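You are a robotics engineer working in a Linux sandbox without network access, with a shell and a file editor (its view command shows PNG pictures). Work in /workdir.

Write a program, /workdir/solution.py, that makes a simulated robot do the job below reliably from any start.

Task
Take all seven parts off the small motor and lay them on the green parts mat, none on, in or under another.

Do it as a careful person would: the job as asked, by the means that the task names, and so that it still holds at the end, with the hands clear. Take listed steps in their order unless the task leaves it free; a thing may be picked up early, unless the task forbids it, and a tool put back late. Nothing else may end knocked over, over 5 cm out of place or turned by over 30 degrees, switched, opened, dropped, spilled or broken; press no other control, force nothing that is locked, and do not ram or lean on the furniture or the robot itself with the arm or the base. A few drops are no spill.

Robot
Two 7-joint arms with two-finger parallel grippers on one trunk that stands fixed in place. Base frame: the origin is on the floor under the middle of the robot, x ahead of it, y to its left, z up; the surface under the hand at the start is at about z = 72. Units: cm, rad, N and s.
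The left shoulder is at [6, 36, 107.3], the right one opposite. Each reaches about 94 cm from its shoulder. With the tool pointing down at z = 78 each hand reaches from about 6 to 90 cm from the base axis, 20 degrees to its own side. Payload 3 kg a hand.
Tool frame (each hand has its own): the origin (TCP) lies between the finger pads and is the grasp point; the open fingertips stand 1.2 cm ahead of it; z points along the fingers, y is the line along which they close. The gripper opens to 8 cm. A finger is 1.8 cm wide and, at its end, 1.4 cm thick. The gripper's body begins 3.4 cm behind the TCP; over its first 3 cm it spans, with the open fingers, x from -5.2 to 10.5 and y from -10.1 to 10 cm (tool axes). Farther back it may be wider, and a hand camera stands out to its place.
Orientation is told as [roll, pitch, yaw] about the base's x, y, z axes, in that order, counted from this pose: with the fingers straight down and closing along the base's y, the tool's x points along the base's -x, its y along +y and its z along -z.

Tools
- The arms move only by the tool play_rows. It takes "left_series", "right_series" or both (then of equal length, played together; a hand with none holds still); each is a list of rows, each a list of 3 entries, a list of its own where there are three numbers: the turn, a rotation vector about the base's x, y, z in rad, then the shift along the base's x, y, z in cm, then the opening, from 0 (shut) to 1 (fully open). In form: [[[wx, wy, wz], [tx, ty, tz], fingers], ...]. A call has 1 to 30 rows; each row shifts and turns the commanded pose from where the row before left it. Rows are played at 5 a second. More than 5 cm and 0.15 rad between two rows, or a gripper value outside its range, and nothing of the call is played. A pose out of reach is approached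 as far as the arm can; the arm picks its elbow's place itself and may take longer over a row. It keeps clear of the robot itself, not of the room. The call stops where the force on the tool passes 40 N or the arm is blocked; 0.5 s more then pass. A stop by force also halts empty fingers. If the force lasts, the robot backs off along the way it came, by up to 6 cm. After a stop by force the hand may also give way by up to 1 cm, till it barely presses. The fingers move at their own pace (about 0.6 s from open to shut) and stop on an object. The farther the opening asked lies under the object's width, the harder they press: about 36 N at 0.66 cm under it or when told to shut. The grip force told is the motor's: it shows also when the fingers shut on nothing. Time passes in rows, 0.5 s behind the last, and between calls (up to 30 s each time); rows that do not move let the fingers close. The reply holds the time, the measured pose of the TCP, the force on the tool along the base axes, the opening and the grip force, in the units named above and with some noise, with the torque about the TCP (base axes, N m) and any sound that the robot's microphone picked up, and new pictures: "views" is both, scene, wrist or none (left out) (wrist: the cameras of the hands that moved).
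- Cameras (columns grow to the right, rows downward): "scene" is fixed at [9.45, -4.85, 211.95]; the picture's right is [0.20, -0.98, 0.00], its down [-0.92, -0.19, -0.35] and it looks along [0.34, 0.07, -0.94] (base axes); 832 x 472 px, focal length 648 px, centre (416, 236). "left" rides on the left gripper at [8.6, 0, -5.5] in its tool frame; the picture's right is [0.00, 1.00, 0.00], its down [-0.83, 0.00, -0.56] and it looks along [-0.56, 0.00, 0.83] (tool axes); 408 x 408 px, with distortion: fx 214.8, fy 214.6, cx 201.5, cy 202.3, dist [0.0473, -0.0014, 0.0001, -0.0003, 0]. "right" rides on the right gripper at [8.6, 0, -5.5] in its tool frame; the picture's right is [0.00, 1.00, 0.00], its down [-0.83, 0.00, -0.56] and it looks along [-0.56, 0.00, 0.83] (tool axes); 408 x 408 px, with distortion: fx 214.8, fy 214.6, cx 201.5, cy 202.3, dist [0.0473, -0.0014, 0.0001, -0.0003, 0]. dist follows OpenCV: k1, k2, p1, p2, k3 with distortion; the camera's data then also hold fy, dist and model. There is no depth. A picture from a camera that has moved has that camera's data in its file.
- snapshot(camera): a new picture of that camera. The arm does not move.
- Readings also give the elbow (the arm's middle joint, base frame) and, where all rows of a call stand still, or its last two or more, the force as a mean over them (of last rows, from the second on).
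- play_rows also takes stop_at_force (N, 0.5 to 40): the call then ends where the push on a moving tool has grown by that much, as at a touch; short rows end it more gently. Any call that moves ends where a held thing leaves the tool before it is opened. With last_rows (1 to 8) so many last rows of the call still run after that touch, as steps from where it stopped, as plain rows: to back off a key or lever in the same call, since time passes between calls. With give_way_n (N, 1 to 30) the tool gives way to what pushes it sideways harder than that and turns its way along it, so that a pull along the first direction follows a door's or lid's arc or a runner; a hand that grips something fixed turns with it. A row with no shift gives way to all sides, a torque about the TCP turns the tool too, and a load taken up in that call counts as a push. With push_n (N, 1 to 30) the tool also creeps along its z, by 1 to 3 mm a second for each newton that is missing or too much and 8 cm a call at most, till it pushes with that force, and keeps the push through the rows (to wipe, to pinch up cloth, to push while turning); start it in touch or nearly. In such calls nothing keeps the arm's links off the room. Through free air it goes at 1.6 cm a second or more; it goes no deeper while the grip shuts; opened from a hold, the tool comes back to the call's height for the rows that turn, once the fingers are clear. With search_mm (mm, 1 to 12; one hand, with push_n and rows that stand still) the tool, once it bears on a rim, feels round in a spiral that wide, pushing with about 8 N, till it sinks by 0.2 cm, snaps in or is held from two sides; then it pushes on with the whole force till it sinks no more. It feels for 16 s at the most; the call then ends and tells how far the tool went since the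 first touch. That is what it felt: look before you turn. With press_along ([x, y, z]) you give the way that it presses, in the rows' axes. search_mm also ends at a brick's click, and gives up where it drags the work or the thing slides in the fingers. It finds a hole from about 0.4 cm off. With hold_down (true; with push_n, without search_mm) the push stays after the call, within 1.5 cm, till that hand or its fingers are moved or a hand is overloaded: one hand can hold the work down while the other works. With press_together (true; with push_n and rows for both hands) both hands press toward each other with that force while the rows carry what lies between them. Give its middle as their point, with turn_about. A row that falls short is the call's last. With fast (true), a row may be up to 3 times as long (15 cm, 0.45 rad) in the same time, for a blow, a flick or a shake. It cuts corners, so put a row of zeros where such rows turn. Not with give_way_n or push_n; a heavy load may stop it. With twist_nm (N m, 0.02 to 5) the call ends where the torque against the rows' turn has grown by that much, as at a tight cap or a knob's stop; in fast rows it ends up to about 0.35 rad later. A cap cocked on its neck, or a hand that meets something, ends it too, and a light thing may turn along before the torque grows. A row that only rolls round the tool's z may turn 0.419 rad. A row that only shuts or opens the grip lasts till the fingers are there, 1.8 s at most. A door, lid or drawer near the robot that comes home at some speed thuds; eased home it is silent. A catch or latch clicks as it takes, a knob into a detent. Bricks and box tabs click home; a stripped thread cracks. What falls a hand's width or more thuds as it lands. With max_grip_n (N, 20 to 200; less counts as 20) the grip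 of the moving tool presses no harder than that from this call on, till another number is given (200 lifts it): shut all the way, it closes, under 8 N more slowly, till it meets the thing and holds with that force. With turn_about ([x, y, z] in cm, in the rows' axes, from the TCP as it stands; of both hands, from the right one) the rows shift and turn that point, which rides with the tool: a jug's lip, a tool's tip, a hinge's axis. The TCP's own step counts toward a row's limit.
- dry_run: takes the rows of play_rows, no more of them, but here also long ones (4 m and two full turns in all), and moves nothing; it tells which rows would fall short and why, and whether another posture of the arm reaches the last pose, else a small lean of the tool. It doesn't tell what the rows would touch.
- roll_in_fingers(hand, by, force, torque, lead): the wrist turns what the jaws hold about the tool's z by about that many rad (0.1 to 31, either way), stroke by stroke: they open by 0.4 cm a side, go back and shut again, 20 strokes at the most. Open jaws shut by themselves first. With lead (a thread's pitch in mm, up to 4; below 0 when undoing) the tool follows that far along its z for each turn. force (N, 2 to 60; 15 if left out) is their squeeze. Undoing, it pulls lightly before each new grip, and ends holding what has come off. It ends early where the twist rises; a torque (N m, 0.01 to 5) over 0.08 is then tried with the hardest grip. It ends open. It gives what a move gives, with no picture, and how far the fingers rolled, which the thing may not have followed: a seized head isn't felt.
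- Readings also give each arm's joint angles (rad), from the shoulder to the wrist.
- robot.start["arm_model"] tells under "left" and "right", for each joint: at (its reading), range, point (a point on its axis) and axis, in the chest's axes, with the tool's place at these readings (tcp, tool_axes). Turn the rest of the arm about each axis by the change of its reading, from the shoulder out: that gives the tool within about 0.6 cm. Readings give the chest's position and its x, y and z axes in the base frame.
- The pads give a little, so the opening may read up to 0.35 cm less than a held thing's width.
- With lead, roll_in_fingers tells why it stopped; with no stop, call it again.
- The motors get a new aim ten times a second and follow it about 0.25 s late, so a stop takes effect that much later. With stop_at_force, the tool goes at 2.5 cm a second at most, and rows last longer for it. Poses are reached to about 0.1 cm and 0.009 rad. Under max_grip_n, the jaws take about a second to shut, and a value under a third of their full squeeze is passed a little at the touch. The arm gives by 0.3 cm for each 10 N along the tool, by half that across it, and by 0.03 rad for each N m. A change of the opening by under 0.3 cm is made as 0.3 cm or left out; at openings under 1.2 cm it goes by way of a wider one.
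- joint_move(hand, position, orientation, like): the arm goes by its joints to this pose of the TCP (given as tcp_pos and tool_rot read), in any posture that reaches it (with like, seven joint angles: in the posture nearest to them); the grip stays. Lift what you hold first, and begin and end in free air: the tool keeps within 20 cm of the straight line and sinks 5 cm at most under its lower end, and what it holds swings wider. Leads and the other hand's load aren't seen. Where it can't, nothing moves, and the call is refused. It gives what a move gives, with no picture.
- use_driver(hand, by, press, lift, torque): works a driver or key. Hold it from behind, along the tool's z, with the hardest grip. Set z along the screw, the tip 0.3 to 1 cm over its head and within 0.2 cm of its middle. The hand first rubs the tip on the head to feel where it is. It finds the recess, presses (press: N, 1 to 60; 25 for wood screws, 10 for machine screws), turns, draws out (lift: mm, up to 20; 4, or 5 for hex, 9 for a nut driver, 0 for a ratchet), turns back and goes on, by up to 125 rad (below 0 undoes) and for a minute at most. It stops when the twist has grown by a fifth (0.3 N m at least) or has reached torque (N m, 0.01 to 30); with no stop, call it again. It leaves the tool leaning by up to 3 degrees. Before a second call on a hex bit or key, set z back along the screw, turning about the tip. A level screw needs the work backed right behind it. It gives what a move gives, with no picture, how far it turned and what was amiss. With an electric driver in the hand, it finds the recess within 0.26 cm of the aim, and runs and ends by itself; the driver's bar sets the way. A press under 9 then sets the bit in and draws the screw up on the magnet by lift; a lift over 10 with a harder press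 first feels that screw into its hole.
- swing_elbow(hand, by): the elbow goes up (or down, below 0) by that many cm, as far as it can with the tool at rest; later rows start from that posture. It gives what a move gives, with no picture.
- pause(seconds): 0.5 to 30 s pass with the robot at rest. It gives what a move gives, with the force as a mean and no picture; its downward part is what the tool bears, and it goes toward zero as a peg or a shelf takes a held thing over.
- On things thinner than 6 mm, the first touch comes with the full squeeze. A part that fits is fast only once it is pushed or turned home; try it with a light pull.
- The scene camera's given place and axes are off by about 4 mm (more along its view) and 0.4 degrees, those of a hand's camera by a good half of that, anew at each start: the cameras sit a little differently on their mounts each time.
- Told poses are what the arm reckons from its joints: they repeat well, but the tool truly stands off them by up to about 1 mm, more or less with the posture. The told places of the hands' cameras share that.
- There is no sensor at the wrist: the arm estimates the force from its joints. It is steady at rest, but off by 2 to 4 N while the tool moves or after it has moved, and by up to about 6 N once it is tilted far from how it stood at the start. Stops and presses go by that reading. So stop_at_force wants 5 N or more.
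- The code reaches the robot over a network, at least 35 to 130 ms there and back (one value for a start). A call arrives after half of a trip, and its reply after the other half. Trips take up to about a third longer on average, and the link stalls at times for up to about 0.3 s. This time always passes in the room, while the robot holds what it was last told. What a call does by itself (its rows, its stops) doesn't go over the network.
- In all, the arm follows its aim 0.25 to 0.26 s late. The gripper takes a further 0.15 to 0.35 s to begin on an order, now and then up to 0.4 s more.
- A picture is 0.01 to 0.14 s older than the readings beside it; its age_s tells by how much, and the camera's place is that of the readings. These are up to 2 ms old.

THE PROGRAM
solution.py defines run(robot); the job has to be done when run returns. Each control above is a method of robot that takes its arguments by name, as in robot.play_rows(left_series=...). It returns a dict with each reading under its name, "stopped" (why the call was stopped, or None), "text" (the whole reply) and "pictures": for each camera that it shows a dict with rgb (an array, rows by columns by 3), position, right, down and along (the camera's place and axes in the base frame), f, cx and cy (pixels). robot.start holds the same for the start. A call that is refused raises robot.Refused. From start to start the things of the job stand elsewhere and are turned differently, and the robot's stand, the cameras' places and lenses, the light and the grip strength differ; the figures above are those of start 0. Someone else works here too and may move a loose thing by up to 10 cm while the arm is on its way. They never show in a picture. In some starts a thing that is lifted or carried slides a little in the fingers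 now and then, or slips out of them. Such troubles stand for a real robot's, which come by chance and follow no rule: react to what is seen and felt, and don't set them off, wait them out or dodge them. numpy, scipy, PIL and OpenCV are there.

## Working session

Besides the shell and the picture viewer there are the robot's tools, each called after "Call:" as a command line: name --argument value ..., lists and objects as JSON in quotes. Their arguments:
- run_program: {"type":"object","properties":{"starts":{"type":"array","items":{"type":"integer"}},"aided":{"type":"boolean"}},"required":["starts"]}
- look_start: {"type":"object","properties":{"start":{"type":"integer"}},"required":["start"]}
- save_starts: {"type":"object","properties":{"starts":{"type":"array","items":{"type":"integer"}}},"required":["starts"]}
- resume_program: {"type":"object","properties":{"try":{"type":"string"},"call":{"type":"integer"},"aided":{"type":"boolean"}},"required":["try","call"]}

Start 0 reads:
time_s: 0.0
left_tcp_pos: [52.68, 35.66, 103.61]
left_tool_rot: [0.0, -0.002, 0.0]
left_ft_force: [0.0, 0.0, 0.0]
left_torque: [0.0, 0.0, 0.0]
left_gripper_width: 8.0
left_grasp_force: 0.0
left_joint angles: [0.01, -0.199, -0.003, 2.391, -0.002, 0.948, 0.009]
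left_elbow: [7.79, 35.99, 139.91]
right_tcp_pos: [61.8, -14.64, 103.82]
right_tool_rot: [0.0, 0.0, 0.0]
right_ft_force: [0.0, 0.0, 0.0]
right_torque: [0.0, 0.0, 0.0]
right_gripper_width: 8.0
right_grasp_force: 0.0
right_joint angles: [0.295, 0.178, 0.075, 1.927, -0.016, 1.037, 0.377]
right_elbow: [18.9, -31.41, 136.99]
chest position: [0.0, -0.01, 107.3]
chest axes: [[1.0, 0.0, 0.0], [0.0, 1.0, 0.0], [0.0, 0.0, 1.0]]
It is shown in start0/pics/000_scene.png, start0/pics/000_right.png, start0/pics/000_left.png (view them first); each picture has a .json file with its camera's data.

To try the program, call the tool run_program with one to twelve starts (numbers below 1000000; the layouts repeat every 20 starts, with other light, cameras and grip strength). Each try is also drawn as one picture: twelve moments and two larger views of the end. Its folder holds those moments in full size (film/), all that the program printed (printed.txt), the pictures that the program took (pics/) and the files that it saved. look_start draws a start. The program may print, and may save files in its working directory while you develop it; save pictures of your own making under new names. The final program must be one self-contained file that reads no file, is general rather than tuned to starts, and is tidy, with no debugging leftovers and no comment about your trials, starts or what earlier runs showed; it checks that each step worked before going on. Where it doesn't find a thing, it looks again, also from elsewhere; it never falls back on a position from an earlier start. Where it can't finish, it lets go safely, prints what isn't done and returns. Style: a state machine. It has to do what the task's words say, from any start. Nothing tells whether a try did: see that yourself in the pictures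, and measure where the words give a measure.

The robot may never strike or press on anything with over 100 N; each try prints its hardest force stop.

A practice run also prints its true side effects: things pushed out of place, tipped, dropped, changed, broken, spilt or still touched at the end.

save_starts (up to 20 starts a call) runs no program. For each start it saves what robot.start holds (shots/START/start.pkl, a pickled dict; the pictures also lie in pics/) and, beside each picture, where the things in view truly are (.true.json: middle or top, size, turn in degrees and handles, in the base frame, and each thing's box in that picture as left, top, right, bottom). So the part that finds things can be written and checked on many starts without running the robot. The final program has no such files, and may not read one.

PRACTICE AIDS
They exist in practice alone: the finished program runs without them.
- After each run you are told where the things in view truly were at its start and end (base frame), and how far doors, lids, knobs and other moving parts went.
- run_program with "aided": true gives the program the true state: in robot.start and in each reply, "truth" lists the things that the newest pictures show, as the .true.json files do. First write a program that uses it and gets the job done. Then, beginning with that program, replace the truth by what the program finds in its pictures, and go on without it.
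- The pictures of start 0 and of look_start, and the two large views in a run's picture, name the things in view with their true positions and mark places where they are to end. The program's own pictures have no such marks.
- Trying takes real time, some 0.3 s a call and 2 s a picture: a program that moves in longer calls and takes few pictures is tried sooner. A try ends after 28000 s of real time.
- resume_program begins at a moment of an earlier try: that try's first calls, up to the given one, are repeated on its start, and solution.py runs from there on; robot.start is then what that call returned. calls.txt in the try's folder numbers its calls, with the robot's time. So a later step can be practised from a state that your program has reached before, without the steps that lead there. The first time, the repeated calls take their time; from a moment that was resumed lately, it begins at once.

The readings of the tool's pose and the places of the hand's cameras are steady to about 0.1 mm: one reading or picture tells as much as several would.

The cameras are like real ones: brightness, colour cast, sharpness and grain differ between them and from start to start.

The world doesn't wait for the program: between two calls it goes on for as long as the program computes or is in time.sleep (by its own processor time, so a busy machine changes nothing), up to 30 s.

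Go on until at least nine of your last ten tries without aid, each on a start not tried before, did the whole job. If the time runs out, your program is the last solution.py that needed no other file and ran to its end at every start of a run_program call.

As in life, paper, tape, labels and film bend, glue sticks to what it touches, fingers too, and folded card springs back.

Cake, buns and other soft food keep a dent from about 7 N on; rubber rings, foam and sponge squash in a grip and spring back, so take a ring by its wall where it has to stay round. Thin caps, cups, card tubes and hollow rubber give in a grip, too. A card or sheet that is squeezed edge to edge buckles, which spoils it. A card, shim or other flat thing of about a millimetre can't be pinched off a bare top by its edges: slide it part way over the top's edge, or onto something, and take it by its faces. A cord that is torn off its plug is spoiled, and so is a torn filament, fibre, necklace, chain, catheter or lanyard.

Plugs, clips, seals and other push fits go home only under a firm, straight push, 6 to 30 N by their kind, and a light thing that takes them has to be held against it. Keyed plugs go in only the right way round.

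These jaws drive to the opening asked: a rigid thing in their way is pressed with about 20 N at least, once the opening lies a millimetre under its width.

```bash
cd /workdir; ls -laR . | head -50; cat start0/pics/*.json; python3 -c "import sys,numpy,scipy,cv2,PIL;print(sys.version,numpy.__version__,scipy.__version__,cv2.__version__,PIL.__version__)"; nproc; free -g
```

```text
.:
total 16
drwxr-xr-x  4 agent agent 4096 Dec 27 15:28 .
drwxr-xr-x 22 root  root  4096 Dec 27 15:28 ..
drwxr-xr-x  2 agent agent 4096 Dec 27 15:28 pics
drwxr-xr-x  3 agent agent 4096 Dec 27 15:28 start0

./pics:
total 8
drwxr-xr-x 2 agent agent 4096 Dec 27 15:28 .
drwxr-xr-x 4 agent agent 4096 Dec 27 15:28 ..

./start0:
total 12
drwxr-xr-x 3 agent agent 4096 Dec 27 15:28 .
drwxr-xr-x 4 agent agent 4096 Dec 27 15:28 ..
drwxr-xr-x 2 agent agent 4096 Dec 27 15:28 pics

./start0/pics:
total 964
drwxr-xr-x 2 agent agent   4096 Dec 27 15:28 .
drwxr-xr-x 3 agent agent   4096 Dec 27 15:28 ..
-rw-r--r-- 1 agent agent    272 Jan  1  1970 000_left.json
-rw-r--r-- 1 agent agent 219851 Jan  1  1970 000_left.png
-rw-r--r-- 1 agent agent    274 Jan  1  1970 000_right.json
-rw-r--r-- 1 agent agent 240289 Jan  1  1970 000_right.png
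-rw-r--r-- 1 agent agent    194 Jan  1  1970 000_scene.json
-rw-r--r-- 1 agent agent 500208 Jan  1  1970 000_scene.png
{"position": [44.06, 35.61, 109.03], "right": [-0.0017, 1.0, 0.0017], "down": [0.8254, 0.0004, 0.5645], "along": [0.5645, 0.0024, -0.8254], "f": 214.8, "cx": 201.5, "cy": 202.3, "fy": 214.6, "dist": [0.0473, -0.0014, 0.0001, -0.0003, 0], "model": "radial", "age_s": 0.046}{"position": [53.23, -14.74, 109.31], "right": [-0.0005, 1.0, 0.0014], "down": [0.8267, -0.0003, 0.5626], "along": [0.5626, 0.0015, -0.8267], "f": 214.8, "cx": 201.5, "cy": 202.3, "fy": 214.6, "dist": [0.0473, -0.0014, 0.0001, -0.0003, 0], "model": "radial", "age_s": 0.028}{"position": [9.45, -4.85, 211.95], "right": [0.1981, -0.9802, 0.0], "down": [-0.9181, -0.1855, -0.3503], "along": [0.3433, 0.0694, -0.9367], "f": 648.4, "cx": 416.0, "cy": 236.0, "age_s": 0.13}3.13.15 (main, Aug  5 2026, 12:25:43) [GCC 15.3.0] 2.3.5 1.16.1 4.12.0 12.3.0
2
               total        used        free      shared  buff/cache   available
Mem:               3           0           3           0           0           3
Swap:              0           0           0
```

View /workdir/start0/pics/000_scene.png

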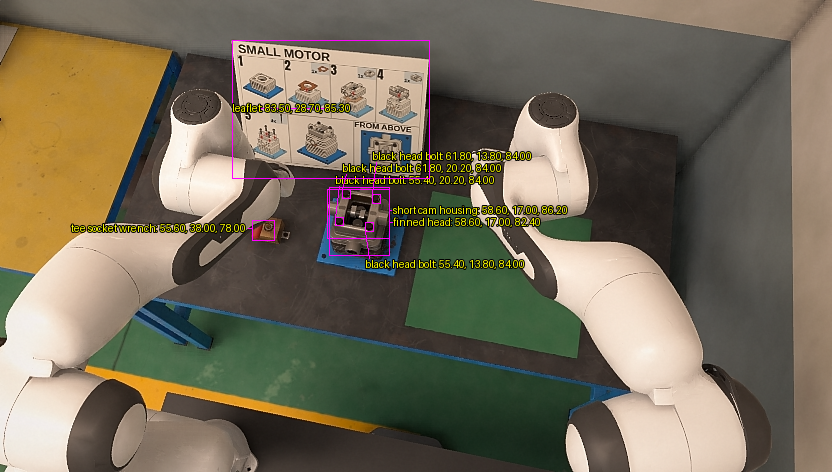

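View /workdir/start0/pics/000_right.png

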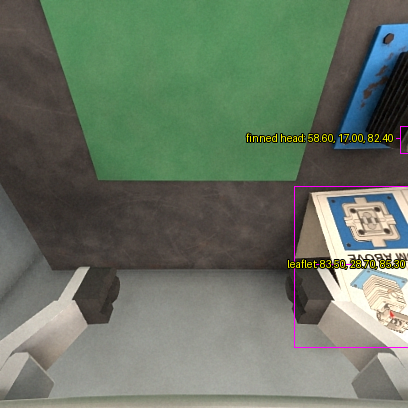

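View /workdir/start0/pics/000_left.png

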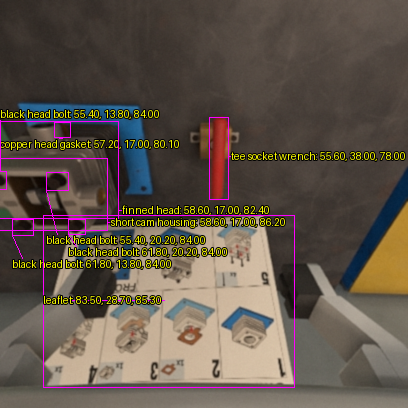

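Call:
save_starts --starts '[0,1,2,3,4,5,6,7,8,9,10,11,12,13,14,15,16,17,18,19]'

```text
shots/0: start.pkl, pics/000_scene.true.json, pics/000_right.true.json, pics/000_left.true.json
shots/1: start.pkl, pics/000_scene.true.json, pics/000_right.true.json, pics/000_left.true.json
shots/2: start.pkl, pics/000_scene.true.json, pics/000_right.true.json, pics/000_left.true.json
shots/3: start.pkl, pics/000_scene.true.json, pics/000_right.true.json, pics/000_left.true.json
shots/4: start.pkl, pics/000_scene.true.json, pics/000_right.true.json, pics/000_left.true.json
shots/5: start.pkl, pics/000_scene.true.json, pics/000_right.true.json, pics/000_left.true.json
shots/6: start.pkl, pics/000_scene.true.json, pics/000_right.true.json, pics/000_left.true.json
shots/7: start.pkl, pics/000_scene.true.json, pics/000_right.true.json, pics/000_left.true.json
shots/8: start.pkl, pics/000_scene.true.json, pics/000_right.true.json, pics/000_left.true.json
shots/9: start.pkl, pics/000_scene.true.json, pics/000_right.true.json, pics/000_left.true.json
shots/10: start.pkl, pics/000_scene.true.json, pics/000_right.true.json, pics/000_left.true.json
shots/11: start.pkl, pics/000_scene.true.json, pics/000_right.true.json, pics/000_left.true.json
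shots/12: start.pkl, pics/000_scene.true.json, pics/000_right.true.json, pics/000_left.true.json
shots/13: start.pkl, pics/000_scene.true.json, pics/000_right.true.json, pics/000_left.true.json
shots/14: start.pkl, pics/000_scene.true.json, pics/000_right.true.json, pics/000_left.true.json
shots/15: start.pkl, pics/000_scene.true.json, pics/000_right.true.json, pics/000_left.true.json
shots/16: start.pkl, pics/000_scene.true.json, pics/000_right.true.json, pics/000_left.true.json
shots/17: start.pkl, pics/000_scene.true.json, pics/000_right.true.json, pics/000_left.true.json
shots/18: start.pkl, pics/000_scene.true.json, pics/000_right.true.json, pics/000_left.true.json
shots/19: start.pkl, pics/000_scene.true.json, pics/000_right.true.json, pics/000_left.true.json
```

```bash
cd /workdir; ls -la shots/0 shots/0/pics; cat shots/0/pics/*.true.json; echo; python3 -c "
import pickle,pprint
d=pickle.load(open('shots/0/start.pkl','rb'))
for k,v in d.items():
    if k=='pictures':
        for c,p in v.items(): print(c,{a:(b if a!='rgb' else b.shape) for a,b in p.items()})
    else: print(k,repr(v))
"
```

```text
shots/0:
total 2144
drwxr-xr-x  3 agent agent    4096 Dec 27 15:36 .
drwxr-xr-x 22 agent agent    4096 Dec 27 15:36 ..
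drwxr-xr-x  2 agent agent    4096 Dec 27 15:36 pics
-rw-r--r--  1 agent agent 2181739 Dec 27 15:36 start.pkl

shots/0/pics:
total 1004
drwxr-xr-x 2 agent agent   4096 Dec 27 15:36 .
drwxr-xr-x 3 agent agent   4096 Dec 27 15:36 ..
-rw-r--r-- 1 agent agent    272 Jan  1  1970 000_left.json
-rw-r--r-- 1 agent agent 214860 Jan  1  1970 000_left.png
-rw-r--r-- 1 agent agent   1602 Jan  1  1970 000_left.true.json
-rw-r--r-- 1 agent agent    274 Jan  1  1970 000_right.json
-rw-r--r-- 1 agent agent 254685 Jan  1  1970 000_right.png
-rw-r--r-- 1 agent agent   1413 Jan  1  1970 000_right.true.json
-rw-r--r-- 1 agent agent    194 Jan  1  1970 000_scene.json
-rw-r--r-- 1 agent agent 517401 Jan  1  1970 000_scene.png
-rw-r--r-- 1 agent agent   1586 Jan  1  1970 000_scene.true.json
{"time_s": 0.0, "things": [{"name": "green parts mat", "top": [56.6, -15.5, 72.4], "size": [38.0, 33.0], "yaw": -90.0}, {"name": "copper head gasket", "centre": [57.2, 17.0, 80.1], "size": [8.8, 11.6, 0.2], "yaw": -90.0, "tilt": 0, "foot_top_z": [80.0, 80.1], "box": [54, 122, 70, 137]}, {"name": "finned head", "centre": [58.6, 17.0, 82.4], "size": [10.8, 14.8, 4.5], "yaw": -90.0, "tilt": 0, "foot_top_z": [80.1, 84.6], "box": [-2, 121, 118, 218]}, {"name": "short cam housing", "centre": [58.6, 17.0, 86.2], "size": [12.8, 8.8, 3.2], "yaw": -90.0, "tilt": 0, "foot_top_z": [84.6, 87.8], "box": [-7, 158, 107, 230]}, {"name": "black head bolt", "centre": [55.4, 20.2, 84.0], "size": [1.7, 1.7, 9.7], "yaw": -90.0, "tilt": 0, "foot_top_z": [79.1, 88.9], "box": [46, 172, 68, 190]}, {"name": "black head bolt", "centre": [55.4, 13.8, 84.0], "size": [1.7, 1.7, 9.7], "yaw": -90.0, "tilt": 0, "foot_top_z": [79.1, 88.9], "box": [-7, 171, 6, 189]}, {"name": "black head bolt", "centre": [61.8, 20.2, 84.0], "size": [1.7, 1.7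, 9.7], "yaw": -90.0, "tilt": 0, "foot_top_z": [79.1, 88.9], "box": [68, 219, 85, 234]}, {"name": "black head bolt", "centre": [61.8, 13.8, 84.0], "size": [1.7, 1.7, 9.7], "yaw": -90.0, "tilt": 0, "foot_top_z": [79.1, 88.9], "box": [12, 219, 33, 235]}, {"name": "tee socket wrench", "centre": [55.6, 38.0, 78.0], "size": [11.0, 2.0, 10.9], "yaw": 0.0, "tilt": 0, "foot_top_z": [72.6, 83.4], "box": [209, 117, 228, 199]}, {"name": "leaflet", "centre": [83.5, 28.7, 85.3], "size": [42.0, 19.3, 26.5], "yaw": -85.0, "tilt": 0, "foot_top_z": [72.0, 98.5], "box": [43, 215, 294, 387]}]}{"time_s": 0.0, "things": [{"name": "green parts mat", "top": [56.6, -15.5, 72.4], "size": [38.0, 33.0], "yaw": -90.0}, {"name": "copper head gasket", "centre": [57.2, 17.0, 80.1], "size": [8.8, 11.6, 0.2], "yaw": -90.0, "tilt": 0, "foot_top_z": [80.0, 80.1]}, {"name": "finned head", "centre": [58.6, 17.0, 82.4], "size": [10.8, 14.8, 4.5], "yaw": -90.0, "tilt": 0, "foot_top_z": [80.1, 84.6], "box": [400, 126, 411, 153]}, {"name": "short cam housing", "centre": [58.6, 17.0, 86.2], "size": [12.8, 8.8, 3.2], "yaw": -90.0, "tilt": 0, "foot_top_z": [84.6, 87.8]}, {"name": "black head bolt", "centre": [55.4, 20.2, 84.0], "size": [1.7, 1.7, 9.7], "yaw": -90.0, "tilt": 0, "foot_top_z": [79.1, 88.9]}, {"name": "black head bolt", "centre": [55.4, 13.8, 84.0], "size": [1.7, 1.7, 9.7], "yaw": -90.0, "tilt": 0, "foot_top_z": [79.1, 88.9]}, {"name": "black head bolt", "centre": [61.8, 20.2, 84.0], "size": [1.7, 1.7, 9.7], "yaw": -90.0, "tilt": 0, "foot_top_z": [79.1, 88.9]}, {"name": "black head bolt", "centre": [61.8, 13.8, 84.0], "size": [1.7, 1.7, 9.7], "yaw": -90.0, "tilt": 0, "foot_top_z": [79.1, 88.9]}, {"name": "tee socket wrench", "centre": [55.6, 38.0, 78.0], "size": [11.0, 2.0, 10.9], "yaw": 0.0, "tilt":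 0, "foot_top_z": [72.6, 83.4]}, {"name": "leaflet", "centre": [83.5, 28.7, 85.3], "size": [42.0, 19.3, 26.5], "yaw": -85.0, "tilt": 0, "foot_top_z": [72.0, 98.5], "box": [294, 186, 413, 347]}]}{"time_s": 0.0, "things": [{"name": "green parts mat", "top": [56.6, -15.5, 72.4], "size": [38.0, 33.0], "yaw": -90.0}, {"name": "copper head gasket", "centre": [57.2, 17.0, 80.1], "size": [8.8, 11.6, 0.2], "yaw": -90.0, "tilt": 0, "foot_top_z": [80.0, 80.1]}, {"name": "finned head", "centre": [58.6, 17.0, 82.4], "size": [10.8, 14.8, 4.5], "yaw": -90.0, "tilt": 0, "foot_top_z": [80.1, 84.6], "box": [329, 187, 389, 255]}, {"name": "short cam housing", "centre": [58.6, 17.0, 86.2], "size": [12.8, 8.8, 3.2], "yaw": -90.0, "tilt": 0, "foot_top_z": [84.6, 87.8], "box": [327, 189, 389, 238]}, {"name": "black head bolt", "centre": [55.4, 20.2, 84.0], "size": [1.7, 1.7, 9.7], "yaw": -90.0, "tilt": 0, "foot_top_z": [79.1, 88.9], "box": [335, 217, 343, 225]}, {"name": "black head bolt", "centre": [55.4, 13.8, 84.0], "size": [1.7, 1.7, 9.7], "yaw": -90.0, "tilt": 0, "foot_top_z": [79.1, 88.9], "box": [365, 222, 373, 231]}, {"name": "black head bolt", "centre": [61.8, 20.2, 84.0], "size": [1.7, 1.7, 9.7], "yaw": -90.0, "tilt": 0, "foot_top_z": [79.1, 88.9], "box": [342, 189, 350, 198]}, {"name": "black head bolt", "centre": [61.8, 13.8, 84.0], "size": [1.7, 1.7, 9.7], "yaw": -90.0, "tilt": 0, "foot_top_z": [79.1, 88.9], "box": [372, 194, 380, 203]}, {"name": "tee socket wrench", "centre": [55.6, 38.0, 78.0], "size": [11.0, 2.0, 10.9], "yaw": 0.0, "tilt": 0, "foot_top_z": [72.6, 83.4], "box": [252, 220, 274, 240]}, {"name": "leaflet", "centre": [83.5, 28.7, 85.3], "size": [42.0, 19.3, 26.5], "yaw": -85.0, "tilt": 0, "foot_top_z": [72.0, 98.5], "box": [232, 40, 429, 178]}]}
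stopped None
text 'time_s: 0.0\nleft_tcp_pos: [52.68, 35.66, 103.61]\nleft_tool_rot: [0.0, -0.002, 0.0]\nleft_ft_force: [0.0, 0.0, 0.0]\nleft_torque: [0.0, 0.0, 0.0]\nleft_gripper_width: 8.0\nleft_grasp_force: 0.0\nleft_joint angles: [0.01, -0.199, -0.003, 2.391, -0.002, 0.948, 0.009]\nleft_elbow: [7.79, 35.99, 139.91]\nright_tcp_pos: [61.8, -14.64, 103.82]\nright_tool_rot: [0.0, 0.0, 0.0]\nright_ft_force: [0.0, 0.0, 0.0]\nright_torque: [0.0, 0.0, 0.0]\nright_gripper_width: 8.0\nright_grasp_force: 0.0\nright_joint angles: [0.295, 0.178, 0.075, 1.927, -0.016, 1.037, 0.377]\nright_elbow: [18.9, -31.41, 136.99]\nchest position: [0.0, -0.01, 107.3]\nchest axes: [[1.0, 0.0, 0.0], [0.0, 1.0, 0.0], [0.0, 0.0, 1.0]]'
time_s 0.0
left_tcp_pos [52.68, 35.66, 103.61]
left_tool_rot [0.0, -0.002, 0.0]
left_ft_force [0.0, 0.0, 0.0]
left_torque [0.0, 0.0, 0.0]
left_gripper_width 8.0
left_grasp_force 0.0
left_joint angles [0.01, -0.199, -0.003, 2.391, -0.002, 0.948, 0.009]
left_elbow [7.79, 35.99, 139.91]
right_tcp_pos [61.8, -14.64, 103.82]
right_tool_rot [0.0, 0.0, 0.0]
right_ft_force [0.0, 0.0, 0.0]
right_torque [0.0, 0.0, 0.0]
right_gripper_width 8.0
right_grasp_force 0.0
right_joint angles [0.295, 0.178, 0.075, 1.927, -0.016, 1.037, 0.377]
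right_elbow [18.9, -31.41, 136.99]
chest position [0.0, -0.01, 107.3]
chest axes [[1.0, 0.0, 0.0], [0.0, 1.0, 0.0], [0.0, 0.0, 1.0]]
scene {'position': array([  9.45,  -4.85, 211.95]), 'right': array([ 0.1981, -0.9802,  0.    ]), 'down': array([-0.9181, -0.1855, -0.3503]), 'along': array([ 0.3433,  0.0694, -0.9367]), 'f': 648.4, 'cx': 416.0, 'cy': 236.0, 'age_s': 0.13, 'rgb': (472, 832, 3)}
right {'position': array([ 53.23, -14.74, 109.31]), 'right': array([-5.0e-04,  1.0e+00,  1.4e-03]), 'down': array([ 8.267e-01, -3.000e-04,  5.626e-01]), 'along': array([ 0.5626,  0.0015, -0.8267]), 'f': 214.8, 'cx': 201.5, 'cy': 202.3, 'fy': 214.6, 'dist': array([ 0.0473, -0.0014,  0.0001, -0.0003,  0.    ]), 'model': 'radial', 'age_s': 0.028, 'rgb': (408, 408, 3)}
left {'position': array([ 44.06,  35.61, 109.03]), 'right': array([-0.0017,  1.    ,  0.0017]), 'down': array([8.254e-01, 4.000e-04, 5.645e-01]), 'along': array([ 0.5645,  0.0024, -0.8254]), 'f': 214.8, 'cx': 201.5, 'cy': 202.3, 'fy': 214.6, 'dist': array([ 0.0473, -0.0014,  0.0001, -0.0003,  0.    ]), 'model': 'radial', 'age_s': 0.046, 'rgb': (408, 408, 3)}
arm_model {'left': {'at': [0.01117, -0.19984, -0.00384, 2.39145, -0.00087, 0.94789, 0.0082], 'range': [[-2.86234, 2.86234], [-1.72788, 1.72788], [-2.86234, 2.86234], [0.10472, 3.03687], [-2.86234, 2.86234], [-0.57596, 3.12414], [-3.64774, 2.07694]], 'point': [[6.0, 36.0, 0.0], [6.0, 36.0, 0.0], [-0.27, 36.07, 30.97], [7.81, 36.01, 32.61], [43.85, 35.73, 16.98], [43.85, 35.73, 16.98], [52.67, 35.66, 6.3]], 'axis': [[0.0, 0.0, -1.0], [0.0112, 0.9999, 0.0], [0.1985, -0.0022, -0.9801], [0.0075, 1.0, -0.0008], [-0.8134, 0.0065, 0.5817], [0.008, 1.0, 0.0], [-0.0021, 0.0001, 1.0]], 'slides': [False, False, False, False, False, False, False], 'tcp': [52.69, 35.66, -3.7], 'tool_axes':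 [[-1.0, -0.0002, -0.0021], [-0.0002, 1.0, -0.0001], [0.0021, -0.0001, -1.0]]}, 'right': {'at': [0.29426, 0.1775, 0.07505, 1.92737, -0.01536, 1.03742, 0.37682], 'range': [[-2.86234, 2.86234], [-1.72788, 1.72788], [-2.86234, 2.86234], [0.10472, 3.03687], [-2.86234, 2.86234], [-0.57596, 3.12414], [-3.64774, 2.07694]], 'point': [[6.0, -36.0, 0.0], [6.0, -36.0, 0.0], [11.34, -34.38, 31.1], [18.91, -31.44, 29.65], [53.61, -17.88, 17.23], [53.61, -17.88, 17.23], [61.8, -14.65, 6.53]], 'axis': [[0.0, 0.0, 1.0], [-0.29, 0.957, 0.0], [0.1689, 0.0512, 0.9843], [-0.3599, 0.9329, 0.0132], [0.8009, 0.3162, -0.5085], [-0.3672, 0.9302, 0.0001], [-0.0002, 0.0, -1.0]], 'slides': [False, False, False, False, False, False, False], 'tcp': [61.79, -14.65, -3.47], 'tool_axes': [[-1.0, 0.0008, 0.0002], [0.0008, 1.0, 0.0], [-0.0002, 0.0, -1.0]]}}
```

```bash
cd /workdir; python3 -c "
import json,glob,pickle
for s in range(20):
    seen={}
    print('---',s)
    for c in ['scene','left','right']:
        t=json.load(open(f'shots/{s}/pics/000_{c}.true.json'))
        L=t if isinstance(t,list) else t.get('things',t)
        for o in L:
            k=json.dumps({a:b for a,b in o.items() if 'box' not in a})
            if k not in seen: seen[k]=1; print(k)
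" | head -120
```

```text
--- 0
{"name": "green parts mat", "top": [56.6, -15.5, 72.4], "size": [38.0, 33.0], "yaw": -90.0}
{"name": "copper head gasket", "centre": [57.2, 17.0, 80.1], "size": [8.8, 11.6, 0.2], "yaw": -90.0, "tilt": 0, "foot_top_z": [80.0, 80.1]}
{"name": "finned head", "centre": [58.6, 17.0, 82.4], "size": [10.8, 14.8, 4.5], "yaw": -90.0, "tilt": 0, "foot_top_z": [80.1, 84.6]}
{"name": "short cam housing", "centre": [58.6, 17.0, 86.2], "size": [12.8, 8.8, 3.2], "yaw": -90.0, "tilt": 0, "foot_top_z": [84.6, 87.8]}
{"name": "black head bolt", "centre": [55.4, 20.2, 84.0], "size": [1.7, 1.7, 9.7], "yaw": -90.0, "tilt": 0, "foot_top_z": [79.1, 88.9]}
{"name": "black head bolt", "centre": [55.4, 13.8, 84.0], "size": [1.7, 1.7, 9.7], "yaw": -90.0, "tilt": 0, "foot_top_z": [79.1, 88.9]}
{"name": "black head bolt", "centre": [61.8, 20.2, 84.0], "size": [1.7, 1.7, 9.7], "yaw": -90.0, "tilt": 0, "foot_top_z": [79.1, 88.9]}
{"name": "black head bolt", "centre": [61.8, 13.8, 84.0], "size": [1.7, 1.7, 9.7], "yaw": -90.0, "tilt": 0, "foot_top_z": [79.1, 88.9]}
{"name": "tee socket wrench", "centre": [55.6, 38.0, 78.0], "size": [11.0, 2.0, 10.9], "yaw": 0.0, "tilt": 0, "foot_top_z": [72.6, 83.4]}
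{"name": "leaflet", "centre": [83.5, 28.7, 85.3], "size": [42.0, 19.3, 26.5], "yaw": -85.0, "tilt": 0, "foot_top_z": [72.0, 98.5]}
--- 1
{"name": "green parts mat", "top": [61.6, -15.5, 72.4], "size": [38.0, 33.0], "yaw": -90.0}
{"name": "copper head gasket", "centre": [62.2, 17.0, 80.1], "size": [8.8, 11.6, 0.2], "yaw": -90.0, "tilt": 0, "foot_top_z": [80.0, 80.1]}
{"name": "finned head", "centre": [63.6, 17.0, 82.4], "size": [10.8, 14.8, 4.5], "yaw": -90.0, "tilt": 0, "foot_top_z": [80.1, 84.6]}
{"name": "short cam housing", "centre": [63.6, 17.0, 86.2], "size": [12.8, 8.8, 3.2], "yaw": -90.0, "tilt": 0, "foot_top_z": [84.6, 87.8]}
{"name": "black head bolt", "centre": [60.4, 20.2, 84.0], "size": [1.7, 1.7, 9.7], "yaw": -90.0, "tilt": 0, "foot_top_z": [79.1, 88.9]}
{"name": "black head bolt", "centre": [60.4, 13.8, 84.0], "size": [1.7, 1.7, 9.7], "yaw": -90.0, "tilt": 0, "foot_top_z": [79.1, 88.9]}
{"name": "black head bolt", "centre": [66.8, 20.2, 84.0], "size": [1.7, 1.7, 9.7], "yaw": -90.0, "tilt": 0, "foot_top_z": [79.1, 88.9]}
{"name": "black head bolt", "centre": [66.8, 13.8, 84.0], "size": [1.7, 1.7, 9.7], "yaw": -90.0, "tilt": 0, "foot_top_z": [79.1, 88.9]}
{"name": "tee socket wrench", "centre": [60.6, 38.0, 78.0], "size": [11.0, 2.0, 10.9], "yaw": 0.0, "tilt": 0, "foot_top_z": [72.6, 83.4]}
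--- 2
{"name": "green parts mat", "top": [46.6, -10.5, 72.4], "size": [38.0, 33.0], "yaw": -90.0}
{"name": "copper head gasket", "centre": [47.2, 22.0, 80.1], "size": [8.8, 11.6, 0.2], "yaw": -90.0, "tilt": 0, "foot_top_z": [80.0, 80.1]}
{"name": "finned head", "centre": [48.6, 22.0, 82.4], "size": [10.8, 14.8, 4.5], "yaw": -90.0, "tilt": 0, "foot_top_z": [80.1, 84.6]}
{"name": "short cam housing", "centre": [48.6, 22.0, 86.2], "size": [12.8, 8.8, 3.2], "yaw": -90.0, "tilt": 0, "foot_top_z": [84.6, 87.8]}
{"name": "black head bolt", "centre": [45.4, 25.2, 84.0], "size": [1.7, 1.7, 9.7], "yaw": -90.0, "tilt": 0, "foot_top_z": [79.1, 88.9]}
{"name": "black head bolt", "centre": [45.4, 18.8, 84.0], "size": [1.7, 1.7, 9.7], "yaw": -90.0, "tilt": 0, "foot_top_z": [79.1, 88.9]}
{"name": "black head bolt", "centre": [51.8, 25.2, 84.0], "size": [1.7, 1.7, 9.7], "yaw": -90.0, "tilt": 0, "foot_top_z": [79.1, 88.9]}
{"name": "black head bolt", "centre": [51.8, 18.8, 84.0], "size": [1.7, 1.7, 9.7], "yaw": -90.0, "tilt": 0, "foot_top_z": [79.1, 88.9]}
{"name": "tee socket wrench", "centre": [45.6, 43.0, 78.0], "size": [11.0, 2.0, 10.9], "yaw": 0.0, "tilt": 0, "foot_top_z": [72.6, 83.4]}
{"name": "leaflet", "centre": [76.7, 14.0, 85.3], "size": [42.0, 19.3, 26.5], "yaw": -95.0, "tilt": 0, "foot_top_z": [72.0, 98.5]}
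--- 3
{"name": "green parts mat", "top": [51.6, -10.5, 72.4], "size": [38.0, 33.0], "yaw": -90.0}
{"name": "copper head gasket", "centre": [52.2, 22.0, 80.1], "size": [8.8, 11.6, 0.2], "yaw": -90.0, "tilt": 0, "foot_top_z": [80.0, 80.1]}
{"name": "finned head", "centre": [53.6, 22.0, 82.4], "size": [10.8, 14.8, 4.5], "yaw": -90.0, "tilt": 0, "foot_top_z": [80.1, 84.6]}
{"name": "short cam housing", "centre": [53.6, 22.0, 86.2], "size": [12.8, 8.8, 3.2], "yaw": -90.0, "tilt": 0, "foot_top_z": [84.6, 87.8]}
{"name": "black head bolt", "centre": [50.4, 25.2, 84.0], "size": [1.7, 1.7, 9.7], "yaw": -90.0, "tilt": 0, "foot_top_z": [79.1, 88.9]}
{"name": "black head bolt", "centre": [50.4, 18.8, 84.0], "size": [1.7, 1.7, 9.7], "yaw": -90.0, "tilt": 0, "foot_top_z": [79.1, 88.9]}
{"name": "black head bolt", "centre": [56.8, 25.2, 84.0], "size": [1.7, 1.7, 9.7], "yaw": -90.0, "tilt": 0, "foot_top_z": [79.1, 88.9]}
{"name": "black head bolt", "centre": [56.8, 18.8, 84.0], "size": [1.7, 1.7, 9.7], "yaw": -90.0, "tilt": 0, "foot_top_z": [79.1, 88.9]}
{"name": "tee socket wrench", "centre": [50.6, 43.0, 78.0], "size": [11.0, 2.0, 10.9], "yaw": 0.0, "tilt": 0, "foot_top_z": [72.6, 83.4]}
--- 4
{"name": "green parts mat", "top": [46.6, -15.5, 72.4], "size": [38.0, 33.0], "yaw": -90.0}
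{"name": "finned head", "centre": [48.6, 17.0, 82.4], "size": [10.8, 14.8, 4.5], "yaw": -90.0, "tilt": 0, "foot_top_z": [80.1, 84.6]}
{"name": "short cam housing", "centre": [48.6, 17.0, 86.2], "size": [12.8, 8.8, 3.2], "yaw": -90.0, "tilt": 0, "foot_top_z": [84.6, 87.8]}
{"name": "black head bolt", "centre": [45.4, 20.2, 84.0], "size": [1.7, 1.7, 9.7], "yaw": -90.0, "tilt": 0, "foot_top_z": [79.1, 88.9]}
{"name": "black head bolt", "centre": [45.4, 13.8, 84.0], "size": [1.7, 1.7, 9.7], "yaw": -90.0, "tilt": 0, "foot_top_z": [79.1, 88.9]}
{"name": "black head bolt", "centre": [51.8, 20.2, 84.0], "size": [1.7, 1.7, 9.7], "yaw": -90.0, "tilt": 0, "foot_top_z": [79.1, 88.9]}
{"name": "black head bolt", "centre": [51.8, 13.8, 84.0], "size": [1.7, 1.7, 9.7], "yaw": -90.0, "tilt": 0, "foot_top_z": [79.1, 88.9]}
{"name": "tee socket wrench", "centre": [45.6, 38.0, 78.0], "size": [11.0, 2.0, 10.9], "yaw": 0.0, "tilt": 0, "foot_top_z": [72.6, 83.4]}
{"name": "leaflet", "centre": [72.7, 23.1, 85.3], "size": [42.0, 19.3, 26.5], "yaw": -84.0, "tilt": 0, "foot_top_z": [72.0, 98.5]}
--- 5
{"name": "green parts mat", "top": [46.6, -10.5, 72.4], "size": [38.0, 33.0], "yaw": -90.0}
{"name": "copper head gasket", "centre": [47.2, 22.0, 80.1], "size": [8.8, 11.6, 0.2], "yaw": -90.0, "tilt": 0, "foot_top_z": [80.0, 80.1]}
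{"name": "finned head", "centre": [48.6, 22.0, 82.4], "size": [10.8, 14.8, 4.5], "yaw": -90.0, "tilt": 0, "foot_top_z": [80.1, 84.6]}
{"name": "short cam housing", "centre": [48.6, 22.0, 86.2], "size": [12.8, 8.8, 3.2], "yaw": -90.0, "tilt": 0, "foot_top_z": [84.6, 87.8]}
{"name": "black head bolt", "centre": [45.4, 25.2, 84.0], "size": [1.7, 1.7, 9.7], "yaw": -90.0, "tilt": 0, "foot_top_z": [79.1, 88.9]}
{"name": "black head bolt", "centre": [45.4, 18.8, 84.0], "size": [1.7, 1.7, 9.7], "yaw": -90.0, "tilt": 0, "foot_top_z": [79.1, 88.9]}
{"name": "black head bolt", "centre": [51.8, 25.2, 84.0], "size": [1.7, 1.7, 9.7], "yaw": -90.0, "tilt": 0, "foot_top_z": [79.1, 88.9]}
{"name": "black head bolt", "centre": [51.8, 18.8, 84.0], "size": [1.7, 1.7, 9.7], "yaw": -90.0, "tilt": 0, "foot_top_z": [79.1, 88.9]}
{"name": "tee socket wrench", "centre": [45.6, 43.0, 78.0], "size": [11.0, 2.0, 10.9], "yaw": 0.0, "tilt": 0, "foot_top_z": [72.6, 83.4]}
{"name": "leaflet", "centre": [73.9, 25.1, 85.3], "size": [42.0, 19.3, 26.5], "yaw": -86.0, "tilt": 0, "foot_top_z": [72.0, 98.5]}
--- 6
{"name": "green parts mat", "top": [46.6, -10.5, 72.4], "size": [38.0, 33.0], "yaw": -90.0}
{"name": "copper head gasket", "centre": [47.2, 22.0, 80.1], "size": [8.8, 11.6, 0.2], "yaw": -90.0, "tilt": 0, "foot_top_z": [80.0, 80.1]}
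{"name": "finned head", "centre": [48.6, 22.0, 82.4], "size": [10.8, 14.8, 4.5], "yaw": -90.0, "tilt": 0, "foot_top_z": [80.1, 84.6]}
{"name": "short cam housing", "centre": [48.6, 22.0, 86.2], "size": [12.8, 8.8, 3.2], "yaw": -90.0, "tilt": 0, "foot_top_z": [84.6, 87.8]}
{"name": "black head bolt", "centre": [45.4, 25.2, 84.0], "size": [1.7, 1.7, 9.7], "yaw": -90.0, "tilt": 0, "foot_top_z": [79.1, 88.9]}
{"name": "black head bolt", "centre": [45.4, 18.8, 84.0], "size": [1.7, 1.7, 9.7], "yaw": -90.0, "tilt": 0, "foot_top_z": [79.1, 88.9]}
{"name": "black head bolt", "centre": [51.8, 25.2, 84.0], "size": [1.7, 1.7, 9.7], "yaw": -90.0, "tilt": 0, "foot_top_z": [79.1, 88.9]}
{"name": "black head bolt", "centre": [51.8, 18.8, 84.0], "size": [1.7, 1.7, 9.7], "yaw": -90.0, "tilt": 0, "foot_top_z": [79.1, 88.9]}
{"name": "tee socket wrench", "centre": [45.6, 43.0, 78.0], "size": [11.0, 2.0, 10.9], "yaw": 0.0, "tilt": 0, "foot_top_z": [72.6, 83.4]}
{"name": "leaflet", "centre": [72.4, 30.6, 85.3], "size": [42.0, 19.3, 26.5], "yaw": -103.0, "tilt": 0, "foot_top_z": [72.0, 98.5]}
--- 7
{"name": "green parts mat", "top": [51.6, -15.5, 72.4], "size": [38.0, 33.0], "yaw": -90.0}
{"name": "copper head gasket", "centre": [52.2, 17.0, 80.1], "size": [8.8, 11.6, 0.2], "yaw": -90.0, "tilt": 0, "foot_top_z": [80.0, 80.1]}
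{"name": "finned head", "centre": [53.6, 17.0, 82.4], "size": [10.8, 14.8, 4.5], "yaw": -90.0, "tilt": 0, "foot_top_z": [80.1, 84.6]}
{"name": "short cam housing", "centre": [53.6, 17.0, 86.2], "size": [12.8, 8.8, 3.2], "yaw": -90.0, "tilt": 0, "foot_top_z": [84.6, 87.8]}
{"name": "black head bolt", "centre": [50.4, 20.2, 84.0], "size": [1.7, 1.7, 9.7], "yaw": -90.0, "tilt": 0, "foot_top_z": [79.1, 88.9]}
{"name": "black head bolt", "centre": [50.4, 13.8, 84.0], "size": [1.7, 1.7, 9.7], "yaw": -90.0, "tilt": 0, "foot_top_z": [79.1, 88.9]}
{"name": "black head bolt", "centre": [56.8, 20.2, 84.0], "size": [1.7, 1.7, 9.7], "yaw": -90.0, "tilt": 0, "foot_top_z": [79.1, 88.9]}
{"name": "black head bolt", "centre": [56.8, 13.8, 84.0], "size": [1.7, 1.7, 9.7], "yaw": -90.0, "tilt": 0, "foot_top_z": [79.1, 88.9]}
{"name": "tee socket wrench", "centre": [50.6, 38.0, 78.0], "size": [11.0, 2.0, 10.9], "yaw": 0.0, "tilt": 0, "foot_top_z": [72.6, 83.4]}
--- 8
{"name": "green parts mat", "top": [56.6, -20.5, 72.4], "size": [38.0, 33.0], "yaw": -90.0}
{"name": "copper head gasket", "centre": [57.2, 12.0, 80.1], "size": [8.8, 11.6, 0.2], "yaw": -90.0, "tilt": 0, "foot_top_z": [80.0, 80.1]}
{"name": "finned head", "centre": [58.6, 12.0, 82.4], "size": [10.8, 14.8, 4.5], "yaw": -90.0, "tilt": 0, "foot_top_z": [80.1, 84.6]}
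{"name": "short cam housing", "centre": [58.6, 12.0, 86.2], "size": [12.8, 8.8, 3.2], "yaw": -90.0, "tilt": 0, "foot_top_z": [84.6, 87.8]}
{"name": "black head bolt", "centre": [55.4, 15.2, 84.0], "size": [1.7, 1.7, 9.7], "yaw": -90.0, "tilt": 0, "foot_top_z": [79.1, 88.9]}
{"name": "black head bolt", "centre": [55.4, 8.8, 84.0], "size": [1.7, 1.7, 9.7], "yaw": -90.0, "tilt": 0, "foot_top_z": [79.1, 88.9]}
{"name": "black head bolt", "centre": [61.8, 15.2, 84.0], "size": [1.7, 1.7, 9.7], "yaw": -90.0, "tilt": 0, "foot_top_z": [79.1, 88.9]}
{"name": "black head bolt", "centre": [61.8, 8.8, 84.0], "size": [1.7, 1.7, 9.7], "yaw": -90.0, "tilt": 0, "foot_top_z": [79.1, 88.9]}
{"name": "tee socket wrench", "centre": [55.6, 33.0, 78.0], "size": [11.0, 2.0, 10.9], "yaw": 0.0, "tilt": 0, "foot_top_z": [72.6, 83.4]}
{"name": "leaflet", "centre": [85.4, 18.2, 85.3], "size": [42.0, 19.3, 26.5], "yaw": -89.0, "tilt": 0, "foot_top_z": [72.0, 98.5]}
--- 9
{"name": "green parts mat", "top": [41.6, -15.5, 72.4], "size": [38.0, 33.0], "yaw": -90.0}
{"name": "copper head gasket", "centre": [42.2, 17.0, 80.1], "size": [8.8, 11.6, 0.2], "yaw": -90.0, "tilt": 0, "foot_top_z": [80.0, 80.1]}
{"name": "finned head", "centre": [43.6, 17.0, 82.4], "size": [10.8, 14.8, 4.5], "yaw": -90.0, "tilt": 0, "foot_top_z": [80.1, 84.6]}
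{"name": "short cam housing", "centre": [43.6, 17.0, 86.2], "size": [12.8, 8.8, 3.2], "yaw": -90.0, "tilt": 0, "foot_top_z": [84.6, 87.8]}
{"name": "black head bolt", "centre": [40.4, 20.2, 84.0], "size": [1.7, 1.7, 9.7], "yaw": -90.0, "tilt": 0, "foot_top_z": [79.1, 88.9]}
{"name": "black head bolt", "centre": [40.4, 13.8, 84.0], "size": [1.7, 1.7, 9.7], "yaw": -90.0, "tilt": 0, "foot_top_z": [79.1, 88.9]}
{"name": "black head bolt", "centre": [46.8, 20.2, 84.0], "size": [1.7, 1.7, 9.7], "yaw": -90.0, "tilt": 0, "foot_top_z": [79.1, 88.9]}
{"name": "black head bolt", "centre": [46.8, 13.8, 84.0], "size": [1.7, 1.7, 9.7], "yaw": -90.0, "tilt": 0, "foot_top_z": [79.1, 88.9]}
{"name": "tee socket wrench", "centre": [40.6, 38.0, 78.0], "size": [11.0, 2.0, 10.9], "yaw": 0.0, "tilt": 0, "foot_top_z": [72.6, 83.4]}
{"name": "leaflet", "centre": [73.2, 19.4, 85.3], "size": [42.0, 19.3, 26.5], "yaw": -92.0, "tilt": 0, "foot_top_z": [72.0, 98.5]}
--- 10
{"name": "green parts mat", "top": [46.6, -25.5, 72.4], "size": [38.0, 33.0], "yaw": -90.0}
{"name": "finned head", "centre": [48.6, 7.0, 82.4], "size": [10.8, 14.8, 4.5], "yaw": -90.0, "tilt": 0, "foot_top_z": [80.1, 84.6]}
{"name": "short cam housing", "centre": [48.6, 7.0, 86.2], "size": [12.8, 8.8, 3.2], "yaw": -90.0, "tilt": 0, "foot_top_z": [84.6, 87.8]}
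{"name": "black head bolt", "centre": [45.4, 10.2, 84.0], "size": [1.7, 1.7, 9.7], "yaw": -90.0, "tilt": 0, "foot_top_z": [79.1, 88.9]}
{"name": "black head bolt", "centre": [45.4, 3.8, 84.0], "size": [1.7, 1.7, 9.7], "yaw": -90.0, "tilt": 0, "foot_top_z": [79.1, 88.9]}
{"name": "black head bolt", "centre": [51.8, 10.2, 84.0], "size": [1.7, 1.7, 9.7], "yaw": -90.0, "tilt": 0, "foot_top_z": [79.1, 88.9]}
{"name": "black head bolt", "centre": [51.8, 3.8, 84.0], "size": [1.7, 1.7, 9.7], "yaw": -90.0, "tilt": 0, "foot_top_z": [79.1, 88.9]}
{"name": "tee socket wrench", "centre": [45.6, 28.0, 78.0], "size": [11.0, 2.0, 10.9], "yaw": 0.0, "tilt": 0, "foot_top_z": [72.6, 83.4]}
{"name": "leaflet", "centre": [74.5, 12.5, 85.3], "size": [42.0, 19.3, 26.5], "yaw": -79.0, "tilt": 0, "foot_top_z": [72.0, 98.5]}
--- 11
{"name": "green parts mat", "top": [51.6, -10.5, 72.4], "size": [38.0, 33.0], "yaw": -90.0}
{"name": "copper head gasket", "centre": [52.2, 22.0, 80.1], "size": [8.8, 11.6, 0.2], "yaw": -90.0, "tilt": 0, "foot_top_z": [80.0, 80.1]}
{"name": "finned head", "centre": [53.6, 22.0, 82.4], "size": [10.8, 14.8, 4.5], "yaw": -90.0, "tilt": 0, "foot_top_z": [80.1, 84.6]}Traceback (most recent call last):
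  File "<string>", line 11, in <module>
    if k not in seen: seen[k]=1; print(k)
                                 ~~~~~^^^
BrokenPipeError: [Errno 32] Broken pipe
```

```bash
cd /workdir; python3 -c "
import json,glob,pickle
for s in range(20):
    seen={}
    for c in ['scene','left','right']:
        t=json.load(open(f'shots/{s}/pics/000_{c}.true.json'))
        for o in t['things']:
            seen.setdefault(o['name'],o)
    d=pickle.load(open(f'shots/{s}/start.pkl','rb'))
    g=lambda n:(seen[n].get('centre',seen[n].get('top')),seen[n]['yaw']) if n in seen else None
    print(s,g('green parts mat'),g('finned head'),g('tee socket wrench'),g('leaflet'),[n for n in seen if n not in ['green parts mat','finned head','tee socket wrench','leaflet','copper head gasket','short cam housing','black head bolt']])
    print('    ',d['left_tcp_pos'],d['left_tool_rot'],d['right_tcp_pos'],d['right_tool_rot'],d['pictures']['scene']['position'],d['pictures']['scene']['along'],d['pictures']['scene']['f'],d['pictures']['left']['f'],d['chest position'])
"
python3 -c "
from PIL import Image
import numpy as np
for k in range(2):
    W=Image.new('RGB',(832*2,472*5))
    for i in range(10):
        W.paste(Image.open(f'/workdir/shots/{k*10+i}/pics/000_scene.png'),((i%2)*832,(i//2)*472))
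    W.save(f'/tmp/m{k}.png')
"
```

```text
0 ([56.6, -15.5, 72.4], -90.0) ([58.6, 17.0, 82.4], -90.0) ([55.6, 38.0, 78.0], 0.0) ([83.5, 28.7, 85.3], -85.0) []
     [52.68, 35.66, 103.61] [0.0, -0.002, 0.0] [61.8, -14.64, 103.82] [0.0, 0.0, 0.0] [  9.45  -4.85 211.95] [ 0.3433  0.0694 -0.9367] 648.4 214.8 [0.0, -0.01, 107.3]
1 ([61.6, -15.5, 72.4], -90.0) ([63.6, 17.0, 82.4], -90.0) ([60.6, 38.0, 78.0], 0.0) None []
     [42.71, 29.26, 113.2] [0.0, 0.0, -0.002] [65.13, -19.18, 113.03] [0.0, 0.0, -0.003] [ 27.02   4.16 173.9 ] [ 0.3482 -0.0523 -0.936 ] 648.4 214.8 [0.0, -0.0, 107.31]
2 ([46.6, -10.5, 72.4], -90.0) ([48.6, 22.0, 82.4], -90.0) ([45.6, 43.0, 78.0], 0.0) ([76.7, 14.0, 85.3], -95.0) []
     [45.08, 30.42, 103.54] [0.0, 0.0, -0.002] [51.61, -1.56, 106.81] [0.0, 0.0, -0.002] [ 21.45  82.75 105.67] [ 0.3322 -0.9242 -0.1883] 648.4 214.8 [0.0, 0.01, 107.3]
3 ([51.6, -10.5, 72.4], -90.0) ([53.6, 22.0, 82.4], -90.0) ([50.6, 43.0, 78.0], 0.0) None []
     [49.5, 44.25, 109.64] [0.0, 0.0, 0.0] [64.01, -12.97, 104.89] [-0.001, 0.0, 0.0] [ 23.6    5.13 179.1 ] [ 0.2613  0.0057 -0.9652] 648.4 214.8 [-0.0, 0.0, 107.3]
4 ([46.6, -15.5, 72.4], -90.0) ([48.6, 17.0, 82.4], -90.0) ([45.6, 38.0, 78.0], 0.0) ([72.7, 23.1, 85.3], -84.0) []
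     [58.43, 32.69, 102.45] [0.0, 0.0, 0.0] [59.38, -14.52, 109.19] [0.0, 0.0, -0.002] [ 18.14  -1.96 178.52] [ 0.2655  0.0196 -0.9639] 648.4 214.8 [0.01, -0.01, 107.3]
5 ([46.6, -10.5, 72.4], -90.0) ([48.6, 22.0, 82.4], -90.0) ([45.6, 43.0, 78.0], 0.0) ([73.9, 25.1, 85.3], -86.0) []
     [50.64, 46.68, 111.75] [0.0, 0.0, 0.0] [66.08, -4.63, 108.13] [0.0, 0.0, 0.0] [ 17.99  10.   180.01] [ 0.2593 -0.0244 -0.9655] 648.4 214.8 [0.0, 0.01, 107.3]
6 ([46.6, -10.5, 72.4], -90.0) ([48.6, 22.0, 82.4], -90.0) ([45.6, 43.0, 78.0], 0.0) ([72.4, 30.6, 85.3], -103.0) []
     [55.68, 40.0, 105.7] [0.0, 0.0, 0.0] [55.71, -7.28, 113.12] [0.0, 0.0, 0.0] [-4.0000e-02  8.4730e+01  1.2365e+02] [ 0.5604 -0.7537 -0.3434] 648.4 214.8 [0.0, -0.01, 107.32]
7 ([51.6, -15.5, 72.4], -90.0) ([53.6, 17.0, 82.4], -90.0) ([50.6, 38.0, 78.0], 0.0) None []
     [44.2, 33.52, 103.67] [0.0, 0.0, -0.002] [51.91, -13.62, 107.97] [0.0, 0.0, 0.001] [ 29.33  10.75 180.48] [ 0.1852 -0.0474 -0.9816] 648.4 214.8 [-0.01, -0.0, 107.3]
8 ([56.6, -20.5, 72.4], -90.0) ([58.6, 12.0, 82.4], -90.0) ([55.6, 33.0, 78.0], 0.0) ([85.4, 18.2, 85.3], -89.0) []
     [52.93, 23.36, 105.21] [0.0, 0.0, 0.002] [62.01, -22.89, 112.13] [0.0, 0.0, 0.0] [ 25.44  -1.85 179.72] [ 0.2969  0.0029 -0.9549] 648.4 214.8 [0.01, 0.01, 107.29]
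9 ([41.6, -15.5, 72.4], -90.0) ([43.6, 17.0, 82.4], -90.0) ([40.6, 38.0, 78.0], 0.0) ([73.2, 19.4, 85.3], -92.0) []
     [50.53, 43.02, 105.05] [0.0, 0.0, -0.002] [40.74, -4.97, 111.33] [0.0, 0.0, 0.0] [  7.35  21.91 176.88] [ 0.3189 -0.1828 -0.93  ] 648.4 214.8 [-0.01, 0.01, 107.31]
10 ([46.6, -25.5, 72.4], -90.0) ([48.6, 7.0, 82.4], -90.0) ([45.6, 28.0, 78.0], 0.0) ([74.5, 12.5, 85.3], -79.0) []
     [62.43, 29.77, 102.48] [0.0, 0.0, -0.002] [49.5, -24.0, 105.91] [0.0, 0.0, -0.002] [ 25.03  -9.16 181.05] [ 0.2015  0.0824 -0.976 ] 648.4 214.8 [0.01, 0.0, 107.29]
11 ([51.6, -10.5, 72.4], -90.0) ([53.6, 22.0, 82.4], -90.0) ([50.6, 43.0, 78.0], 0.0) ([82.8, 13.0, 85.3], -94.0) []
     [50.59, 46.16, 102.44] [0.0, 0.002, 0.0] [48.39, -3.61, 103.04] [0.0, 0.0, 0.0] [ 25.45  16.23 180.22] [ 0.234  -0.083  -0.9687] 648.4 214.8 [-0.0, -0.0, 107.3]
12 ([56.6, -15.5, 72.4], -90.0) ([58.6, 17.0, 82.4], -90.0) ([55.6, 38.0, 78.0], 0.0) None []
     [53.6, 35.79, 107.15] [0.0, -0.002, -0.002] [53.27, -17.94, 107.22] [0.0, 0.0, -0.002] [ 22.83  12.46 174.89] [ 0.3279 -0.1057 -0.9388] 648.4 214.8 [0.02, 0.01, 107.3]
13 ([56.6, -15.5, 72.4], -90.0) ([58.6, 17.0, 82.4], -90.0) ([55.6, 38.0, 78.0], 0.0) ([79.3, 26.4, 85.3], -93.0) []
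     [55.77, 32.77, 106.84] [0.0, 0.0, -0.002] [58.57, -19.33, 110.19] [-0.002, 0.0, -0.004] [ 20.54  85.84 114.84] [ 0.4305 -0.852  -0.2978] 648.4 214.8 [0.01, 0.02, 107.29]
14 ([46.6, -20.5, 72.4], -90.0) ([48.6, 12.0, 82.4], -90.0) ([45.6, 33.0, 78.0], 0.0) ([74.9, 0.2, 85.3], -77.0) []
     [48.17, 21.02, 110.36] [0.0, 0.0, 0.0] [60.2, -20.91, 104.53] [0.0, 0.0, 0.0] [-44.66 118.44 127.26] [ 0.5682 -0.7911 -0.2264] 648.4 214.8 [0.0, -0.0, 107.29]
15 ([56.6, -10.5, 72.4], -90.0) ([58.6, 22.0, 82.4], -90.0) ([55.6, 43.0, 78.0], 0.0) ([89.1, 14.6, 85.3], -92.0) []
     [46.47, 33.72, 103.1] [0.0, 0.0, 0.0] [66.43, -10.72, 108.9] [0.002, 0.0, -0.002] [ 31.02  19.59 173.65] [ 0.2642 -0.1411 -0.9541] 587.4 214.8 [0.01, -0.01, 107.32]
16 ([51.6, -10.5, 72.4], -90.0) ([53.6, 22.0, 82.4], -90.0) ([50.6, 43.0, 78.0], 0.0) ([79.3, 28.4, 85.3], -77.0) []
     [43.24, 28.37, 107.55] [0.0, 0.0, -0.002] [60.35, -9.9, 109.11] [0.0, 0.0, -0.002] [ 29.14  -1.59 178.82] [ 0.2047  0.0808 -0.9755] 581.4 214.8 [-0.01, -0.01, 107.29]
17 ([56.6, -10.5, 72.4], -90.0) ([58.6, 22.0, 82.4], -90.0) ([55.6, 43.0, 78.0], 0.0) None []
     [46.94, 39.19, 105.75] [0.0, 0.0, 0.0] [62.32, -15.47, 107.05] [0.0, 0.001, -0.002] [ 29.34  21.08 177.09] [ 0.2801 -0.1239 -0.9519] 648.4 214.8 [0.0, 0.01, 107.29]
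18 ([46.6, -10.5, 72.4], -90.0) ([48.6, 22.0, 82.4], -90.0) ([45.6, 43.0, 78.0], 0.0) ([71.9, 17.1, 85.3], -76.0) []
     [39.45, 38.01, 111.35] [0.0, 0.0, 0.001] [66.74, -10.88, 104.68] [0.0, 0.0, 0.0] [ 21.29   0.93 177.2 ] [ 0.2452  0.0091 -0.9694] 648.4 214.8 [0.0, -0.0, 107.31]
19 ([56.6, -20.5, 72.4], -90.0) ([58.6, 12.0, 82.4], -90.0) ([55.6, 33.0, 78.0], 0.0) ([87.9, 3.0, 85.3], -84.0) []
     [56.89, 24.58, 102.93] [0.0, 0.0, 0.0] [58.8, -20.61, 111.0] [0.0, 0.0, -0.002] [ 37.43  -6.57 177.47] [ 0.1679  0.0623 -0.9838] 558.9 214.8 [0.01, -0.0, 107.31]
```

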